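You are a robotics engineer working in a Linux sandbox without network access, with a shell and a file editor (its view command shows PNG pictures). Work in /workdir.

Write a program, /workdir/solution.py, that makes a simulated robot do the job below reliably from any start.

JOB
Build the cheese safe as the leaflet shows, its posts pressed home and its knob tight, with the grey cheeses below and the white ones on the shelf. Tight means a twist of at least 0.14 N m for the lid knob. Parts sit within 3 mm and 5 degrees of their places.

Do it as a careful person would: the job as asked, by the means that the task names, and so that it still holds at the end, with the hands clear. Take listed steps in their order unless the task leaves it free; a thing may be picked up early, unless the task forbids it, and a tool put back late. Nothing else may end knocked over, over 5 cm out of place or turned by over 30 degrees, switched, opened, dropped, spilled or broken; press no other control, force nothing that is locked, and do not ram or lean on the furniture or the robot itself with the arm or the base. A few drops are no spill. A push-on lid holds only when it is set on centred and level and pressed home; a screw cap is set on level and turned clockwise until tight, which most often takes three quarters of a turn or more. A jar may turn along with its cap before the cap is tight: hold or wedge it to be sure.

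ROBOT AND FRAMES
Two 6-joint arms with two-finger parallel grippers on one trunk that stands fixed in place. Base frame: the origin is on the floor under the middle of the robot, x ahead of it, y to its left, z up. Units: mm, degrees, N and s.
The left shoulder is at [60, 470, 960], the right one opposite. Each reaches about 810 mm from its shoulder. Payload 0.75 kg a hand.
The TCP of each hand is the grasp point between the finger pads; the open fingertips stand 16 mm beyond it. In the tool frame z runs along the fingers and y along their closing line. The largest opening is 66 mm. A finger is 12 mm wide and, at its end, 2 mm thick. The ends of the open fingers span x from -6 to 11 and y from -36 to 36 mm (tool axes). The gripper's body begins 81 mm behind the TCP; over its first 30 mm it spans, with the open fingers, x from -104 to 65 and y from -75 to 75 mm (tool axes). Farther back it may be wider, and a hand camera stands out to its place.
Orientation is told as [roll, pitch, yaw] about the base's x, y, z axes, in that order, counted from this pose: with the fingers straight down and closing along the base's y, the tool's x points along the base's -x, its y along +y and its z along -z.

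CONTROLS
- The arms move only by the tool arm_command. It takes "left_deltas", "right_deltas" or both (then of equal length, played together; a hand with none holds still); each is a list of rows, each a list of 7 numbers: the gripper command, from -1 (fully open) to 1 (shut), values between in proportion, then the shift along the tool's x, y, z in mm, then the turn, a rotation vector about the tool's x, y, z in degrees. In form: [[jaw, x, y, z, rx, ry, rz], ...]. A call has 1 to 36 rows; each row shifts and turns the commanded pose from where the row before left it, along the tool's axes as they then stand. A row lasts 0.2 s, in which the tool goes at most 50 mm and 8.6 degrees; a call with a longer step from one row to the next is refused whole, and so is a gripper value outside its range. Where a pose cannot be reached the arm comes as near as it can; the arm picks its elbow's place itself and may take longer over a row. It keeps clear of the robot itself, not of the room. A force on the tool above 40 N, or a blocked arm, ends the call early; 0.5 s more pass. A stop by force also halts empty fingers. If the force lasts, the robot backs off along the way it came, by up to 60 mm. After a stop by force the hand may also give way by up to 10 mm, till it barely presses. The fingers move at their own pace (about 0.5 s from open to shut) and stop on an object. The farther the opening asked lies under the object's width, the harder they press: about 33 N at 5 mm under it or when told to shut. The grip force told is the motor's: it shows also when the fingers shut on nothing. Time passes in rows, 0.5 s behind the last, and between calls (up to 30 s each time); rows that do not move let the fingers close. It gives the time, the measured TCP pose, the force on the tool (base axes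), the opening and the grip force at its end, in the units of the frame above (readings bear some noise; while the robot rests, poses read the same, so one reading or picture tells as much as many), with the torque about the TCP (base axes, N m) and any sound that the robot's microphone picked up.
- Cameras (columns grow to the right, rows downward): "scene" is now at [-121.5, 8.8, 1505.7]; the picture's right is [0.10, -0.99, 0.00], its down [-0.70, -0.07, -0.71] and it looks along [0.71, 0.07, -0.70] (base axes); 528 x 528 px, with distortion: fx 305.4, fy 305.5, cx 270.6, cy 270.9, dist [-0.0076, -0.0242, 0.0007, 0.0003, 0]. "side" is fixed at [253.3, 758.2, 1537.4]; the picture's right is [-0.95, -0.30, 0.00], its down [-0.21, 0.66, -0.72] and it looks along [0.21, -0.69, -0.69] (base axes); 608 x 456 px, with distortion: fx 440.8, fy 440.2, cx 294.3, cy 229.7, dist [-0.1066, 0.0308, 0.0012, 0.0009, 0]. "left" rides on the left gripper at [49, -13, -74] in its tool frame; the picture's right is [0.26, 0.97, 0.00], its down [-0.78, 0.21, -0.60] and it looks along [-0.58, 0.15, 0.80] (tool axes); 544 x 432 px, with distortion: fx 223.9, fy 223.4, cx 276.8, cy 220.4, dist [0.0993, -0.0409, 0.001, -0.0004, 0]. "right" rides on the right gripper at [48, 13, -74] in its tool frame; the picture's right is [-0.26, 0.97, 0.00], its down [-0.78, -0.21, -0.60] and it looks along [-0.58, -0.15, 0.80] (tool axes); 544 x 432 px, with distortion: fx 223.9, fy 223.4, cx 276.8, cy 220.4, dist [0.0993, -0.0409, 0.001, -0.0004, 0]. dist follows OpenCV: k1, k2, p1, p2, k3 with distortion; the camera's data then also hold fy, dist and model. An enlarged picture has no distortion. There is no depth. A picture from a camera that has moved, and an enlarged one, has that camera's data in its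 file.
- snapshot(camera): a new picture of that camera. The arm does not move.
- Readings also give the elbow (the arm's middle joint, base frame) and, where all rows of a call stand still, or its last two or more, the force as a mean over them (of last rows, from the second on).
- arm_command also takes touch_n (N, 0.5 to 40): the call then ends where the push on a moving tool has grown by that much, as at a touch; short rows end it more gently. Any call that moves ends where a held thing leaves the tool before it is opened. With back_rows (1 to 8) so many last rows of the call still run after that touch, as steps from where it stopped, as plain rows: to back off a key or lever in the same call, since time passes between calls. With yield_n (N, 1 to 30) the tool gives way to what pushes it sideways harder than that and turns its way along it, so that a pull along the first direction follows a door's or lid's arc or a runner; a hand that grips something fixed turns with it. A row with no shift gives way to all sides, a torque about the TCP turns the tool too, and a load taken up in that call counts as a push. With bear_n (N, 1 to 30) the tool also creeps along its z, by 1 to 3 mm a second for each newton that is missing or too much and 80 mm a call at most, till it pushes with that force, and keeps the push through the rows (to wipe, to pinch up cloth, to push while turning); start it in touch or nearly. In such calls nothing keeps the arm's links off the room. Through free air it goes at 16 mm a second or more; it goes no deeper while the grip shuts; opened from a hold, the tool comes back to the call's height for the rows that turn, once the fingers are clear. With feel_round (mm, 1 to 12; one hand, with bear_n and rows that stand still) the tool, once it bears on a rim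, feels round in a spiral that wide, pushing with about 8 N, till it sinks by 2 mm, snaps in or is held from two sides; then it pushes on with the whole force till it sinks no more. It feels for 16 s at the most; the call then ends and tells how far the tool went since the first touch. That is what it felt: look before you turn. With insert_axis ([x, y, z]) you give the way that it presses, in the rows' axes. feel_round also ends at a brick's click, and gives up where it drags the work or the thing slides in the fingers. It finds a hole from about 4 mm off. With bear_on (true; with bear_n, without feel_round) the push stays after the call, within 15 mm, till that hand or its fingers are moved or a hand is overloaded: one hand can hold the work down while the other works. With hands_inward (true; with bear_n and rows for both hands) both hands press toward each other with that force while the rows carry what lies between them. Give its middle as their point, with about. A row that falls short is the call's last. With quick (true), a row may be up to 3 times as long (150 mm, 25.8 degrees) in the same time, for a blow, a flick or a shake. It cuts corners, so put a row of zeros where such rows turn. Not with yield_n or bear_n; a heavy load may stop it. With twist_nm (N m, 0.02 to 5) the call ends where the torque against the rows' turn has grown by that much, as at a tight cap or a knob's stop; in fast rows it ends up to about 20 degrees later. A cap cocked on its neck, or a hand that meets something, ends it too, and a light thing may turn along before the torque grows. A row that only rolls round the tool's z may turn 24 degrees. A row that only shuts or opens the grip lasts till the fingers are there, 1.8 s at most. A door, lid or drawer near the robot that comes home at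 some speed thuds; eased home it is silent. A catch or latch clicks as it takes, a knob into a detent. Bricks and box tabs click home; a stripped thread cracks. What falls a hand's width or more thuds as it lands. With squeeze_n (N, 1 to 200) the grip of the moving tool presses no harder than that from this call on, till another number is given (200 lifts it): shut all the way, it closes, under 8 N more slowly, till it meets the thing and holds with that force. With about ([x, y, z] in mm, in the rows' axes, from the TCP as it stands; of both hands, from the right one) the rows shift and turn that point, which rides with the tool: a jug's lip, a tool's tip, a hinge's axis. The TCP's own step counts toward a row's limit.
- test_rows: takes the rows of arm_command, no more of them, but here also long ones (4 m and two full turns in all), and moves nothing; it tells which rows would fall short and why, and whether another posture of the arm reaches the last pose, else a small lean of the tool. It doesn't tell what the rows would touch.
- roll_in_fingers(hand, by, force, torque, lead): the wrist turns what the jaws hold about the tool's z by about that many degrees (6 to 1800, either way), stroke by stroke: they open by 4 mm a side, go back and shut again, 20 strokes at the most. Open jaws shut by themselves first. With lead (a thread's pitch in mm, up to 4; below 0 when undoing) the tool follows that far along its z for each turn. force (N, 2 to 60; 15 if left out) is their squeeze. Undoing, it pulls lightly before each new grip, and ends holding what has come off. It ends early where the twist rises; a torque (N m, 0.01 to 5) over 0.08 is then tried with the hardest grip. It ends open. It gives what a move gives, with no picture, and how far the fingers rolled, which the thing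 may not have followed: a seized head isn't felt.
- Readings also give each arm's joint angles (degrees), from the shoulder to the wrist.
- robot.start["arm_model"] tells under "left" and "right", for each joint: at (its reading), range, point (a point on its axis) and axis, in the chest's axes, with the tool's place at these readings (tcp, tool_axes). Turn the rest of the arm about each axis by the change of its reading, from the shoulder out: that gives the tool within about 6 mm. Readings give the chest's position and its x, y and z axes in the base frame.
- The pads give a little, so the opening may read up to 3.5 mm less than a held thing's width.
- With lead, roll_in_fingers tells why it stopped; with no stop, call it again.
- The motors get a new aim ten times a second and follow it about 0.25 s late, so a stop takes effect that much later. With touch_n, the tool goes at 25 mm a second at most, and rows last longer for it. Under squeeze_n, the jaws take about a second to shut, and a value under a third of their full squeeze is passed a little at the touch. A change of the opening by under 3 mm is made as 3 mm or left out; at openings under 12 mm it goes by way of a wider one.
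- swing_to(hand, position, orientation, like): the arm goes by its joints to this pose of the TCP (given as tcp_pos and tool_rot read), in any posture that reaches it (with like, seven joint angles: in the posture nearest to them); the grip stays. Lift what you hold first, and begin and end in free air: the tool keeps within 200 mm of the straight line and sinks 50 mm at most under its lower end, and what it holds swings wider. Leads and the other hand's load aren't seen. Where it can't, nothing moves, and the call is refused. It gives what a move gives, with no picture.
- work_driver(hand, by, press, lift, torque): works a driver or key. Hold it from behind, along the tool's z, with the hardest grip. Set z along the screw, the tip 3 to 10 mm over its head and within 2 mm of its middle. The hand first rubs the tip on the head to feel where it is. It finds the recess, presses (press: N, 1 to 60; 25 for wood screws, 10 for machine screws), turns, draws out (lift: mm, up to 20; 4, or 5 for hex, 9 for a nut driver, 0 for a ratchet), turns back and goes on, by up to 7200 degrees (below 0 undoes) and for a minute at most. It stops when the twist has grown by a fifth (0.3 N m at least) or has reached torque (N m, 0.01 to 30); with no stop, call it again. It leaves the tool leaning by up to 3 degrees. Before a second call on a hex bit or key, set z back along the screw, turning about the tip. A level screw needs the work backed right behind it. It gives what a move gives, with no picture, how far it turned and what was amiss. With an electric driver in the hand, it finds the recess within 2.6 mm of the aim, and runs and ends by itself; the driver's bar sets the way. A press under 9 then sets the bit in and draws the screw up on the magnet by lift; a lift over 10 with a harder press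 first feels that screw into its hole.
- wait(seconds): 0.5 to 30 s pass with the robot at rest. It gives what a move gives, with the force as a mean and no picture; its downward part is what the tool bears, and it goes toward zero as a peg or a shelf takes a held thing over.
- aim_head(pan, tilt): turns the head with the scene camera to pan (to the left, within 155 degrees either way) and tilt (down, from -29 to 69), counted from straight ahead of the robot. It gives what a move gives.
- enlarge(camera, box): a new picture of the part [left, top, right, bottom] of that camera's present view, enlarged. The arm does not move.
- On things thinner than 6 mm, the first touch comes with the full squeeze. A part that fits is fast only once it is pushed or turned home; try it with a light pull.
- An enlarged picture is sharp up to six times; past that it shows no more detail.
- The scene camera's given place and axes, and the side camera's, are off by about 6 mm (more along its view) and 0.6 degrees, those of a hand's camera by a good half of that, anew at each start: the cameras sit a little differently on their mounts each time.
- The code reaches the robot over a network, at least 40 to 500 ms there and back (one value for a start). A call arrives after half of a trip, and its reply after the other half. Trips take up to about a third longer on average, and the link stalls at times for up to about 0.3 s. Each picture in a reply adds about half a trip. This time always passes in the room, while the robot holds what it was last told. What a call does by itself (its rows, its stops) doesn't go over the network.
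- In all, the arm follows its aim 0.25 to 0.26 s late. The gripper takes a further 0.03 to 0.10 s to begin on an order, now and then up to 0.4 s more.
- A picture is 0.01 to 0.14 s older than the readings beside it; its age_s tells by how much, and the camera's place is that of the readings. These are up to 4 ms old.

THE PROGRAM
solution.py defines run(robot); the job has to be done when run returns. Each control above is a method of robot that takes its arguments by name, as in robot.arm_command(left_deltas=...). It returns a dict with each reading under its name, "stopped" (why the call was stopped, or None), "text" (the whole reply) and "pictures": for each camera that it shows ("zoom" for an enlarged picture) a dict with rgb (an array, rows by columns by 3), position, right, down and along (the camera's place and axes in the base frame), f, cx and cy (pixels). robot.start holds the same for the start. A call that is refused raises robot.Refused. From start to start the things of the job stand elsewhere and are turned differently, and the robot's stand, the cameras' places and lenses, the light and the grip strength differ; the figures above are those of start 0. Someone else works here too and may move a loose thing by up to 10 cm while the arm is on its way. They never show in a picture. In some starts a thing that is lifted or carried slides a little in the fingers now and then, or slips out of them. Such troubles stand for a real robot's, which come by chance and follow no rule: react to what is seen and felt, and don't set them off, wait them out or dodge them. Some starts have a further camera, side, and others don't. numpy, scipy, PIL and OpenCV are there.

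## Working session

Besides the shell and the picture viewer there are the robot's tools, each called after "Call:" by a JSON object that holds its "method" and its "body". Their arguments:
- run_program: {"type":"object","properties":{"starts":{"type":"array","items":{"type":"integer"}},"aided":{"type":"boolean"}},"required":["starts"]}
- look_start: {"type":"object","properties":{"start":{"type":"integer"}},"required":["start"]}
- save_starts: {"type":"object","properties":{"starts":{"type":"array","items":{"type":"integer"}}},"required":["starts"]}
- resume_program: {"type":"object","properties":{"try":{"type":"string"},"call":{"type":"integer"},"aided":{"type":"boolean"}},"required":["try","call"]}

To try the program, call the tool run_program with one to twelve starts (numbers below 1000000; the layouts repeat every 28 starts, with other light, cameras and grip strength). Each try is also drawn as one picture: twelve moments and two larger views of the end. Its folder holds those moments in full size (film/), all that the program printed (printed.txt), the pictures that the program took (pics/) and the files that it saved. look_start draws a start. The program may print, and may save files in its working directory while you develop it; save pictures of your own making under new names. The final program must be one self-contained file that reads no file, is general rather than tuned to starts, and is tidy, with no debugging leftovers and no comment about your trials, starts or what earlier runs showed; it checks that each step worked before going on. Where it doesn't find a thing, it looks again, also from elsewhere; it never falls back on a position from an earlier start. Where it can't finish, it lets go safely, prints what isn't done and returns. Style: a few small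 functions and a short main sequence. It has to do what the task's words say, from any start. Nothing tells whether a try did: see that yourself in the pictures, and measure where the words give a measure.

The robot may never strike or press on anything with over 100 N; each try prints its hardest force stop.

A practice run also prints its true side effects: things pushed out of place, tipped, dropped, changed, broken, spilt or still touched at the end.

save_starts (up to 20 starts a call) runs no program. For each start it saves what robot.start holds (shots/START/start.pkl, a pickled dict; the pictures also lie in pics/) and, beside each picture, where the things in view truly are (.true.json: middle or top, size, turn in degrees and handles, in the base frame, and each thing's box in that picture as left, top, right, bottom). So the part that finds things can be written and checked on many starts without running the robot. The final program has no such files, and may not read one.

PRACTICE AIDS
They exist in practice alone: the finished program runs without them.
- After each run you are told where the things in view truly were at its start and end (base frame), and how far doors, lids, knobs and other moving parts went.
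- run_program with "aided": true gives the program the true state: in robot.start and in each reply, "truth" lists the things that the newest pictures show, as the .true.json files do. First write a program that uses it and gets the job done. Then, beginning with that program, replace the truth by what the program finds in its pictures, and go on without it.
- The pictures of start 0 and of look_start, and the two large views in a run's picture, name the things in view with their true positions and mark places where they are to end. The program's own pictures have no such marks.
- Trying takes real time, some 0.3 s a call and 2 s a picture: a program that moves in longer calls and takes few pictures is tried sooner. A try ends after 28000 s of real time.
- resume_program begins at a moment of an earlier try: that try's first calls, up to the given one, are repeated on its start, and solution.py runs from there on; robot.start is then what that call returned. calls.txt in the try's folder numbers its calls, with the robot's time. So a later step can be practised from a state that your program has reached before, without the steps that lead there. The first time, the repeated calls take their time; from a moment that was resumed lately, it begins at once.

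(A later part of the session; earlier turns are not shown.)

```bash
cd /workdir; cat src/80_skills.py src/90_main.py dev/debug.py dev/exp.py
```

```text
# ---------------------------------------------------------------- taking and leaving things

def sight(bench, arm, things, points=None):
    """Looks, and insists on seeing these things."""
    found = bench.look(arm, points)
    for thing in things:
        if thing not in found:
            raise Trouble(f'the {thing.name} is not where it was')


def grasp(bench, plan):
    arm, thing, kind = plan.arm, plan.thing, plan.kind
    arm.jaw = kind.opening
    bench.travel(arm, thing.pose @ plan.pick @ plan.entry)
    sight(bench, arm, [thing])
    arm.glide(thing.pose @ plan.pick @ between(plan.entry, np.eye(4), 2)[0])
    sight(bench, arm, [thing])
    arm.settle(thing.pose @ plan.pick, within=1.3)
    arm.grip(0, squeeze_n=kind.squeeze)
    if not kind.width - 4.5 < arm.opening < kind.width + 3:
        raise Trouble(f'the fingers missed the {thing.name}')


def take(bench, plan):
    arm, thing = plan.arm, plan.thing
    bench.park(*[other for other in bench.arms if other is not arm])
    grasp(bench, plan)
    arm.load = thing
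    bench.hand_over(thing, arm.hand, (1.2, 1.2, 1.2, 1.5, 1.5, 1.5), inverse(plan.grip))
    arm.glide(lifted(arm.hand.pose, plan.kind.out), free=False)
    sight(bench, arm, [thing])


def line_up(bench, plan):
    """Brings the held thing just over the rim of its place."""
    arm, thing, rim = plan.arm, plan.thing, plan.rim
    mouth = carry(plan.place.pose, thing.shape.bounds + (0, 0, rim))
    for rise, within in ((rim + 8, 2), (rim + 4, .8)):
        sight(bench, arm, [thing], mouth)
        arm.settle(plan.tool(rise), thing.local[:3, 3], within, upright=.3)


def feel_in(plan):
    """Lowers the held thing past the rim; while it sits on the rim, it circles under a light push."""
    arm, rim = plan.arm, plan.rim
    arm.glide(plan.tool(rim - 6), gap=4, free=False)
    for radius in (0, 1, 1.7, 2.4, 3.2, 4):
        if radius:
            circle = [plan.tool(plan.height(), aside) for aside in ring(radius, 0, count=12)[:, :2]]
            arm.follow(circle + [plan.tool(plan.height() - 1)], push=(0, 0, -3), free=False)
        if plan.height() < rim - 3:
            return True
    return False


def lower(bench, plan):
    """Leads the held thing down to its seat, looking on the way; tells whether it got there."""
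    for rise in np.arange(plan.rim - 16, plan.slide + 10, -40):
        plan.arm.glide(plan.tool(rise), gap=6, free=False)
        sight(bench, plan.arm, [plan.thing])
        if plan.height() > rise + 7:
            return False
    plan.arm.glide(plan.tool(plan.slide + 2), gap=6, free=False)
    plan.arm.glide(plan.tool(plan.slide - 1), gap=3, free=False)
    return plan.height() < plan.slide + 5


def put_in(bench, plan):
    arm = plan.arm
    bench.travel(arm, plan.tool(plan.rim + HOVER))
    for _ in range(3):
        line_up(bench, plan)
        if (not plan.rim or feel_in(plan)) and lower(bench, plan):
            return
        arm.glide(plan.tool(plan.rim + HOVER), free=False)
    raise Trouble(f'the {plan.thing.name} does not go in')


def press(arm, tool, forces):
    """Pushes down harder and harder till something snaps; tells whether it did."""
    arm.heard = ''
    for force in forces:
        arm.follow([tool] * 3, push=(0, 0, -force), free=False)
        if 'snap' in arm.heard:
            break
    arm.follow([arm.hand.pose], free=False)
    return 'snap' in arm.heard


def press_post(bench, plan):
    press(plan.arm, plan.tool(-1), (8, 14, 19, 24))


def screw_knob(bench, plan):
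    arm, knob = plan.arm, plan.thing
    room = bench.room(knob)

    def tool(angle):
        return plan.place.pose @ spin(angle, (0, 0, plan.height())) @ inverse(knob.local)

    def reachable(angle):
        q, cost = strain(arm.chain, tool(angle))
        return cost < 1.2 and room.clearance(arm.chain, q, plan.kind.release) > 5

    ends = [0, 0]
    for k, way in enumerate((-5, 5)):
        while ends[1] - ends[0] < 120 and abs(ends[k]) < 90 and reachable(ends[k] + way):
            ends[k] += way
    log('ENDS', ends)
    angle = 0
    for stroke in range(9):
        for part in np.array_split(np.arange(angle, ends[0] - 1, -2.5), 3):
            if len(part):
                arm.follow([tool(a) for a in part], push=(0, 0, -3), free=False)
                log('TURN', stroke, part[-1], 'h %.1f' % plan.height(), 'T', SPY.last[arm.name + '_torque'], rel(plan))
        arm.grip(plan.kind.release)
        hold = inverse(knob.local)
        bench.hand_over(knob, plan.place.parent, (.3, .3, 1, .3, .3, 0), pose((0, 0, LID_TOP + plan.height())))
        for part in np.array_split(np.arange(ends[0], ends[1] + 1, 5), 2):
            arm.follow([plan.place.pose @ spin(a, (0, 0, plan.height())) @ hold for a in part])
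            log('BACK', part[-1], 'T', SPY.last[arm.name + '_torque'])
        arm.load = None
        bench.look(arm); truth('knob', 'lid', 'base'); log('KNOB h %.2f' % plan.height())
        arm.settle(plan.place.pose @ spin(ends[1], (0, 0, plan.height())) @ hold, within=1.3)
        arm.grip(0, squeeze_n=plan.kind.squeeze)
        knob.local, knob.parent, arm.load, angle = inverse(hold), arm.hand, knob, ends[1]


FASTEN = {'post': press_post, 'knob': screw_knob}


def leave(bench, plan):
    """Lets go, draws back and tells how far the thing sits off its place."""
    arm, thing = plan.arm, plan.thing
    arm.grip(plan.kind.release)
    arm.load = None
    bench.hand_over(thing, plan.place.parent, plan.kind.play, plan.place.local)
    arm.glide(arm.hand.pose @ plan.exit, free=False)
    bench.belief.doubt(bench.base, WOBBLE * 3)
    sight(bench, arm, [thing], carry(thing.pose, thing.shape.bounds))
    return step_of(inverse(plan.place.pose) @ thing.pose)


def mount(bench, name, local, parent):
    """Brings a part of that name to its place, trying again when something goes wrong."""
    place = Body(name, SHAPES[name], local, parent)
    things = [thing for thing in bench.named(name) if thing.parent is bench.table]
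    for _ in range(5):
        try:
            plan = choose(bench, things, place)
            things = [plan.thing]
            take(bench, plan)
            if name == 'knob' and plan.final:
                bench.travel(plan.arm, plan.tool(plan.rim + HOVER))
                line_up(bench, plan)
                log('IN', feel_in(plan), plan.height())
            else:
                put_in(bench, plan)
            if plan.final and name in FASTEN:
                FASTEN[name](bench, plan)
            leave(bench, plan)
            if plan.final:
                return plan.thing
        except Trouble as trouble:
            recover(bench, trouble)
    raise Trouble(f'the {name} is not in its place')


def draw_near(bench, way=41):
    """Draws the base toward the robot by its two near posts, so that its far side comes within reach."""
    base, goal = bench.base, bench.base.at - (way, 0, 0)
    posts = sorted(sorted(bench.named('post'), key=lambda post: post.at[0])[:2], key=lambda post: -post.at[1])
    plans = [Plan(bench, post, Body('post', post.shape, pose((-way, 0, 0)) @ post.pose), POST_FOOT, [arm])
             for arm, post in zip(bench.arms, posts)]
    for plan in plans:
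        grasp(bench, plan)
    for _ in range(3):
        shift, before = (goal - base.at) * (1, 1, 0), [arm.hand.pose for arm in bench.arms]
        if np.linalg.norm(shift) < 4:
            break
        drive({arm: arm.commands(between(T, pose(shift) @ T, 8), 2.5 * unit(shift)) for arm, T in zip(bench.arms, before)})
        went = np.mean([arm.hand.at - T[:3, 3] for arm, T in zip(bench.arms, before)], axis=0)
        base.put(pose(went * (1, 1, 0)) @ base.pose, bench.table)
        bench.belief.doubt(base, STANDING * 2)
        bench.match([bench.view(carry(base.pose, base.shape.bounds * 1.3))], [base] + bench.named('post'))
    for plan in plans:
        plan.arm.grip(POST_FOOT.opening)
    for plan in plans:
        plan.arm.glide(plan.arm.hand.pose @ plan.exit, free=False)
        bench.look(plan.arm)
def run(robot):
    pass

# ================================================================ dev only
import pickle, time, os, warnings, traceback
warnings.filterwarnings('ignore')
np.set_printoptions(precision=2, suppress=True, linewidth=220)
LOG = []
NAMES = {'cheese safe base':'base','corner post':'post','end panel':'end panel','long panel':'long panel','slatted shelf':'shelf','grey goat cheese':'grey cheese','white goat cheese':'white cheese','cheese safe lid':'lid','lid knob':'knob'}
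class Spy:
    Refused = None
    def __init__(s, robot):
        s.r, s.start, s.n, s.truth, s.last, s.Refused, s.pics = robot, robot.start, 0, robot.start.get('truth'), robot.start, robot.Refused, 0
    def __getattr__(s, k):
        if k.startswith('__') or k == 'r': raise AttributeError(k)
        def call(**a):
            s.n += 1
            r = getattr(s.r, k)(**a)
            if r.get('truth'): s.truth = r['truth']
            if 'clock' in r: s.last = r
            if k == 'enlarge': s.pics += 1
            extra = [l for l in r['text'].split('\n') if k != 'enlarge' and not l.startswith(('clock', 'left_', 'right_', 'chest', 'head pan', 'truth', 'left joints', 'right joints', 'taken'))]
            if extra or r.get('stopped'): log('TEXT', k, r.get('stopped'), [e[:200] for e in extra], repr(r.get('heard')))
            return r
        return call
    def __getstate__(s): return dict(n=s.n, truth=s.truth, last={k: v for k, v in s.last.items() if k != 'pictures'}, pics=s.pics)
SPY = None
def log(*a):
    with open('log.txt', 'a') as f: print('%4d %6.1f' % (SPY.n, SPY.last['clock']) if SPY else '', *a, file=f)
def overlay(fit, view):
    s = 2
    im = cv2.resize(view.rgb[..., ::-1].copy(), None, fx=s, fy=s, interpolation=cv2.INTER_CUBIC) if getattr(view, 'im', None) is None else view.im
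    for m, h in fit.met.items():
        if m.view is view:
            for p, ok in zip(view.project(carry(m.body.pose, m.own))[0], h):
                cv2.circle(im, tuple(int(x) for x in np.clip((p + .5) * s - .5, -999, 9999) * 16), 20, (255, 0, 0) if ok else (0, 0, 255), -1, cv2.LINE_AA, 4)
    view.im = im
    os.makedirs('ov', exist_ok=True)
    cv2.imwrite('ov/%04d.jpg' % view.n, im, [1, 80])
_view = View.__init__
def view_init(s, *a): _view(s, *a); s.n = SPY.n if SPY else 0
View.__init__ = view_init
_polish = Fit.polish
def polish(s, *a, **k):
    _polish(s, *a, **k)
    per = ' '.join('%s:%d/%.2f' % (b.name[:5], *s.count(b)) for b in s.seen if s.count(b)[0])
    sh = s.shift.reshape(-1, 6)
    big = ' '.join('%s(%.1f,%.1f)' % (b.name[:5], np.linalg.norm(x[:3]), np.linalg.norm(x[3:])) for b, x in zip(s.free, sh) if np.abs(x * (1, 1, 1, 2, 2, 2)).max() > .5)
    log('  fit', [v.name[0] + '%d' % v.f for v in s.views], per, '|', big, '| chi %.0f' % (s.shift @ np.linalg.solve(s.prior, s.shift) if len(sh) else 0))
    for v in s.views: overlay(s, v)
    return s
Fit.polish = polish
_follow = Arm.follow
MOVES = []
def follow(s, path, *a, **k):
    q0, c0, t0, tr = s.q.copy(), s.chain.joints(s.command, s.q), SPY.last['clock'], s.trim.copy()
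    _follow(s, path, *a, **k)
    MOVES.append(dict(n=SPY.n, side=s.name, q0=q0, c0=c0, q1=s.q.copy(), c1=s.chain.joints(s.command, s.q), way=s.way, moved=s.moved, trim=tr, k=k, a=a, len=len(path), F=s.force, dt=SPY.last['clock'] - t0,
        want=s.chain.joints(path[-1] @ inverse(s.hand.local), s.q) - s.offsets, load=s.load and s.load.name))
    h = s.hand.pose
    log('  move', s.name[0], len(path), 'at', h[:3, 3].round(1), 'err', h[:3, 3] - path[-1][:3, 3], step_of(h @ inverse(path[-1]))[3:], 'F', s.force, 'op', s.opening, a or '', k or '')
Arm.follow = follow
def true_pose(t):
    c, n = t['centre'], NAMES.get(t['name']); z0, z1 = t['foot_top_z']
    return n, {'base': spin(t['yaw'] + 90, (*c[:2], z1)), 'post': spin(t['yaw'], (*c[:2], z1 - 130)), 'end panel': pose((c[0] + 6.7, c[1], z0), (0, -1.9, 0)), 'long panel': spin(t['yaw'] + 90, (*c[:2], z0)),
            'shelf': spin(t['yaw'], (*c[:2], z0)), 'lid': spin(t['yaw'] + 90, (*c[:2], z0))}.get(n, spin(0, (*c[:2], z0)))
def cheat(bench):
    bench.table.local = pose((0, 0, 784)); bench.belief.doubt(bench.table, (0, 0, 3, 0, 0, 0))
    for arm in bench.arms: arm.sync()
    for arm in bench.arms: arm.follow(route(arm, Room([Body('t', SHAPES['table'], pose((0, 0, 930)))]), PARK))
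    SPY.snapshot(camera='scene')
    for t in SPY.truth:
        n, T = true_pose(t)
        if n:
            b = bench.add(n, pose((0, 0, -784)) @ T, bench.table, STANDING * (1, 1, 1, 1, 20 if 'panel' in n else 1, 1))
            if 'panel' in n: bench.add('rack', spin(0, (*b.at[:2], 0)), bench.table)
    bench.add('stand', spin(0, (*np.mean([p.at[:2] for p in bench.named('post')], 0), 0)), bench.table)
    bench.match([keep_panorama(bench, 'start')], bench.things)
def report(bench, tag=''):
    log('STATE', tag, 'offs', *[a.offsets for a in bench.arms], 'cam', *[step_of(inverse(a.mount) @ a.camera.local) for a in bench.arms], 'eye', step_of(bench.eye.local), 'table', bench.table.at[2].round(1))
def register():
    import sys, types
    m = sys.modules['sol'] = types.ModuleType('sol')
    for k, v in list(globals().items()):
        if isinstance(v, type) and v.__module__ in (__name__, 'sol', 'builtins') and k[0].isupper(): v.__module__ = 'sol'; setattr(m, k, v)
def save(bench, tag):
    os.makedirs('ck', exist_ok=True); pickle.dump(bench, open('ck/%s.pkl' % tag, 'wb')); log('CHECKPOINT', tag, 'call', SPY.n)
def begin(robot, ck=None):
    global SPY
    SPY = Spy(robot); register()
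    if ck is None: return Bench(SPY)
    bench = pickle.load(open(ck, 'rb'))
    SPY.n = bench.robot.__dict__['n']; bench.robot = SPY
    for a in bench.arms: a.robot = SPY
    return bench
_match = Bench.match
def match(s, views, seen):
    out = _match(s, views, seen)
    os.makedirs('views', exist_ok=True)
    for v in views:
        bodies = s.things + [p for a in s.arms for p in (a.hand, *a.fingers)]
        pickle.dump(dict(name=v.name, rgb=cv2.imencode('.jpg', v.rgb[..., ::-1], [1, 97])[1], f=v.f, cx=v.centre[0], cy=v.centre[1], T=v.pose, bodies=[(b.name, b.pose, b.parent.name) for b in bodies], truth=SPY.truth), open('views/%04d.pkl' % v.n, 'wb'))
    return out
Bench.match = match
def truth(*names): log('TRUTH', [(NAMES[t['name']], *t['centre'], t['tilt'], t['yaw']) for t in SPY.truth or [] if NAMES.get(t['name']) in names])
def finish():
    pickle.dump(MOVES, open('moves.pkl', 'wb'))
def traced(name, after=None):
    fn = globals()[name]
    def wrapper(*a, **k):
        log('>', name); t = time.time()
        out = fn(*a, **k)
        if after: after(out, *a)
        return out
    globals()[name] = wrapper
def rel(plan): return step_of(inverse(plan.place.pose) @ plan.thing.pose)
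def told(p, *a):
    T, U = p.thing.pose @ p.pick, p.place.pose @ p.grip
    log('PLAN', p.thing.name, p.arm.name, 'final' if p.final else 'RELAY', 'cost %.1f' % p.cost, 'grip', p.grip[:3, 3], 'tilt %.0f' % (180 - lean_of(T)), 'roll', 180 * int(T[2, 0] > 0), 'head', *['%.0f' % np.degrees(np.arctan2(X[1, 2], X[0, 2])) for X in (T, U)], 'spare', *['%.0f' % p.arm.chain.spare(X) for X in (T, U)], 'slide %.0f' % p.slide)
traced('choose', told)
for _n in ('line_up', 'feel_in', 'lower'): traced(_n, lambda out, *a: log('REL', out, rel(a[-1])))
traced('leave', lambda out, bench, plan: (log('LEFT', plan.thing.name, out), truth('base', plan.thing.name)))
for _n in ('grasp', 'press', 'put_in'): traced(_n)
def keep_panorama(bench, tag):
    v = bench.panorama(); os.makedirs('pano', exist_ok=True); SPY.snapshot(camera='scene')
    pickle.dump(dict(name='scene', rgb=cv2.imencode('.png', v.rgb[..., ::-1])[1], f=v.f, cx=v.centre[0], cy=v.centre[1], T=v.pose, head=bench.head.pose, truth=SPY.truth, bodies=[(b.name, b.pose, b.parent.name) for b in bench.things]), open('pano/%s.pkl' % tag, 'wb'))
    return v
def recover(bench, trouble):
    log('TROUBLE', trouble, traceback.format_exc()[-600:])
    if any(arm.load for arm in bench.arms) or 'not where' not in str(trouble):
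        raise RuntimeError(trouble)
    bench.park(*bench.arms)
    keep_panorama(bench, 'moved%d' % SPY.n)
    moved = 0
    for t in SPY.truth:
        n, T = true_pose(t)
        same = bench.named(n)
        if n and all(np.linalg.norm((b.at - T[:3, 3])[:2]) > 6 for b in same):
            others = [true_pose(u)[1][:2, 3] for u in SPY.truth if NAMES.get(u['name']) == n]
            b = max(same, key=lambda b: min(np.linalg.norm(b.at[:2] - o) for o in others))
            log('MOVED', n, b.at, T[:3, 3]); moved += 1
            bench.hand_over(b, bench.table, STANDING * 2, pose((0, 0, -784)) @ T)
    if not moved: raise RuntimeError(trouble)
def steps(bench):
    base = bench.base
    for k, corner in enumerate(CORNERS): yield 'post%d' % k, lambda: mount(bench, 'post', pose(corner), base)
    yield 'near', lambda: draw_near(bench)
    for y in (-DISC_Y, DISC_Y): yield 'grey%d' % (y > 0), lambda: mount(bench, 'grey cheese', pose((0, y, 0)), base)
    for s in (1, -1): yield 'end%d' % (s < 0), lambda: mount(bench, 'end panel', spin(90 * s, (0, POST_Y * s, 0)), base)
    yield 'shelf', lambda: mount(bench, 'shelf', spin(90, (0, 0, LEDGE_HIGH)), base)
    shelf, = bench.named('shelf')
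    for y in (-DISC_Y, DISC_Y): yield 'white%d' % (y > 0), lambda: mount(bench, 'white cheese', pose((y * np.sign(shelf.local[1, 0]), 0, SHELF_THICK)), shelf)
    for x in (POST_X, -POST_X): yield 'long%d' % (x < 0), lambda: mount(bench, 'long panel', pose((x, 0, 0)), base)
    yield 'lid', lambda: mount(bench, 'lid', pose((0, 0, POST_HIGH - LID_UNDER)), base)
    yield 'knob', lambda: mount(bench, 'knob', pose((0, 0, LID_TOP)), *bench.named('lid'))
RESUME = None
def run(robot):
    bench = begin(robot, RESUME and '/workdir/runs/%s/ck/%s.pkl' % RESUME)
    tag = 'start'
    try:
        if not RESUME:
            cheat(bench); report(bench)
            for arm in bench.arms:
                bench.calibrate(arm); report(bench); bench.park(arm)
            save(bench, 'cal')
        skip = RESUME and RESUME[1] != 'cal'
        for tag, step in steps(bench):
            if not skip:
                log('STEP', tag); step(); report(bench); save(bench, tag)
            elif tag == RESUME[1]: skip = False
        bench.park(*bench.arms); keep_panorama(bench, 'end')
    except Exception as e:
        log(traceback.format_exc()); print(tag, repr(e)[:80])
    finish()
```

```bash
cd /workdir; cat dev/vis.py dev/plans.py dev/cmp.py dev/world.py; ls pano start0/pics shots/0 shots/0/pics; ls runs/016_start0 runs/016_start0/film | head -40
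```

```text
import json,glob,sys,time,pickle
for _f in sorted(glob.glob('/workdir/src/*.py')):
    exec(compile(open(_f).read(),_f,'exec'))
np.set_printoptions(precision=2,suppress=True,linewidth=200)
sys.path.insert(0,'/workdir')
from mont import mont
def loadpic(f):
    d=json.load(open(f[:-4]+'.json')); d={k:(np.array(v,float) if isinstance(v,list) else v) for k,v in d.items()}
    d['rgb']=cv2.imread(f)[...,::-1].copy(); return undist(d)
def undist(d):
    d=dict(d)
    if 'dist' in d:
        K=np.array([[d['f'],0,d['cx']],[0,d['fy'],d['cy']],[0,0,1]]); K2=K.copy();K2[1,1]=d['f']
        d['rgb']=cv2.undistort(d['rgb'],K,np.array(d['dist'],float),None,K2)
    return d
def campose(d):
    R=np.c_[d['right'],d['down'],d['along']]; u,_,v=np.linalg.svd(R)
    return pose(d['position'],u@v)
def draw(view,bodies,allb=None,s=2,fit=None):
    im=cv2.resize(view.rgb[...,::-1].copy(),None,fx=s,fy=s,interpolation=cv2.INTER_CUBIC)
    ms=[(m,h) for m,h in fit.met.items() if m.view is view] if fit else [(Marks(view,b,allb or bodies,gap=4,most=2000),None) for b in bodies]
    for m,h in ms:
        px=view.project(carry(m.body.pose,m.own))[0]
        for i,p in enumerate(px):
            c=(255,0,0) if h is None or h[i] else (0,0,255)
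            cv2.circle(im,tuple(int(x) for x in ((p+.5)*s-.5)*16),int(14*max(1,s/2)),c,-1,cv2.LINE_AA,4)
    return im
exec(open('/workdir/dev/world.py').read())
exec(open('/workdir/dev/debug.py').read().split('class Spy')[0])
_d=open('/workdir/dev/debug.py').read(); exec(_d[_d.index('def true_pose'):_d.index('def cheat')])
def truths(st):
    th=[]
    for cam in ('scene','side','left','right'):
        try:
            for t in json.load(open(f'/workdir/shots/{st}/pics/000_{cam}.true.json'))['things']:
                if all(t['centre']!=u['centre'] for u in th): th.append(t)
        except FileNotFoundError: pass
    return th
class FakeRobot:
    def __init__(s,st): s.start=pickle.load(open(f'/workdir/shots/{st}/start.pkl','rb'))
def fake(st):
    bench=Bench(FakeRobot(st)); bench.table.local=pose((0,0,784))
    for t in truths(st):
        n,T=true_pose(t)
        if n:
            if 'cheese' in n: T[2,3]=784
            b=bench.add(n,pose((0,0,-784))@T,bench.table,STANDING)
            if 'panel' in n: bench.add('rack',spin(0,(*b.at[:2],0)),bench.table)
    bench.add('stand',spin(0,(*np.mean([p.at[:2] for p in bench.named('post')],0),0)),bench.table)
    for a in bench.arms: a.stand_at(a.chain.tool(PARK))
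    return bench
def tell(p,t):
    if not hasattr(p,'arm'): return print('  ',p.thing.name,'NONE','%.1fs'%t)
    T,U=p.thing.pose@p.pick,lifted(p.place.pose@p.grip,p.slide)
    print('  ',p.thing.name,p.arm.name[0],'cost %.1f'%p.cost,'grip',p.grip[:3,3].round(),'tilt %.0f'%(180-lean_of(T)),'roll',180*int(T[2,0]>0),'head',*['%.0f'%np.degrees(np.arctan2(X[1,2],X[0,2])) for X in (T,U)],'spare',*['%.0f'%p.arm.chain.spare(X) for X in (T,U,lifted(U,p.kind.rim+HOVER-p.slide))],'slide %.0f'%p.slide,'%.1fs'%t)
def study(st,posts=False,way=42):
    b=fake(st); base=b.base; print('start',st,'y0',base.at[1],len(b.things))
    def do(name,local,parent):
        t=time.time(); T=[x for x in b.named(name) if x.parent is b.table]; P=Body(name,SHAPES[name],local,parent); p=choose(b,T,P); tell(p,time.time()-t)
        if not p.final: p.thing.local,p.thing.parent=p.place.local,p.place.parent; p=choose(b,[p.thing],P); print("      then",end=""); tell(p,0)
        p.thing.local,p.thing.parent=local,parent; return p.thing
    for c,p in zip(CORNERS,b.named('post')):
        if posts: do('post',pose(c),base)
        else: p.local,p.parent=pose(c),base
    base.local=pose((-way,0,0))@base.local
    for y in (-45,45): do('grey cheese',pose((0,y,0)),base)
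    for s in (1,-1): do('end panel',spin(90*s,(0,95*s,0)),base)
    shelf=do('shelf',spin(90,(0,0,LEDGE_HIGH)),base)
    for y in (-45,45): do('white cheese',pose((y,0,SHELF_THICK)),shelf)
    for x in (65,-65): do('long panel',pose((x,0,0)),base)
    lid=do('lid',pose((0,0,POST_HIGH-LID_UNDER)),base)
    do('knob',pose((0,0,LID_TOP)),lid)
if __name__=='__main__':
    for st in sys.argv[1:]: study(int(st))
# believed vs true pose of the held thing relative to the base, per dumped view
exec(open('/workdir/dev/plans.py').read().split("if __name__")[0])
def cmp(run,names,lo=0,hi=9999):
    for f in sorted(glob.glob(f'/workdir/runs/{run}/views/*.pkl')):
        n=int(f[-8:-4]); d=pickle.load(open(f,'rb'))
        if not lo<=n<=hi or not d['truth']: continue
        B=[T for nm,T,p in d['bodies'] if nm=='base'][0]
        tb=[t for t in d['truth'] if t['name']=='cheese safe base']
        for nm,T,p in d['bodies']:
            if p=='hand' and nm in names and tb:
                c=carry(T,SHAPES[nm].bounds.mean(0)); TB=true_pose(tb[0])[1]
                ts=[t for t in d['truth'] if NAMES.get(t['name'])==nm]
                if not ts: continue
                t=min(ts,key=lambda t:np.linalg.norm(t['centre']-c))
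                b=carry(inverse(B),c); tr=carry(inverse(TB),t['centre'])
                if np.abs(b[:2]).max()<120 and np.linalg.norm(b-tr)<40: print(n,d['name'][0],nm,'believed',b.round(1),'lean %.1f'%lean_of(T),'yaw %.1f'%wrap(yaw_of(inverse(B)@T),90),'| true',tr.round(1),t['tilt'],wrap(t['yaw']-tb[0]['yaw'],90),'| err',(b-tr).round(1),'base err',(B[:3,3]-TB[:3,3]).round(1),'%.1f'%wrap(yaw_of(B)-yaw_of(TB)))
if __name__=='__main__':
    for r in sys.argv[2:]: print(r); cmp(r,sys.argv[1].split(','))
exec(open('/workdir/dev/vis.py').read())
def unjpg(p):
    p={k:(np.array(v,float) if isinstance(v,list) else v) for k,v in p.items()}; p['rgb']=cv2.imdecode(p['rgb'],1)[...,::-1].copy(); return p
pano:
016_start0_moved207.pkl
016_start0_start.pkl
016_start1_start.pkl
016_start22_start.pkl
016_start2_moved184.pkl
016_start2_start.pkl
016_start3_start.pkl
016_start4_start.pkl
016_start6_start.pkl
016_start7_start.pkl

shots/0:
pics
start.pkl

shots/0/pics:
000_left.json
000_left.png
000_left.true.json
000_right.json
000_right.png
000_right.true.json
000_scene.json
000_scene.png
000_scene.true.json
000_side.json
000_side.png
000_side.true.json

start0/pics:
000_left.json
000_left.png
000_right.json
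000_right.png
000_scene.json
000_scene.png
000_side.json
000_side.png
runs/016_start0:
calls.txt
ck
film
film.png
log.txt
moves.pkl
ov
pano
pics
printed.txt
solution.py
views

runs/016_start0/film:
00_0s.png
01_21s.png
02_56s.png
03_108s.png
04_148s.png
05_188s.png
06_243s.png
07_311s.png
08_394s.png
09_531s.png
10_659s.png
11_815s.png
```

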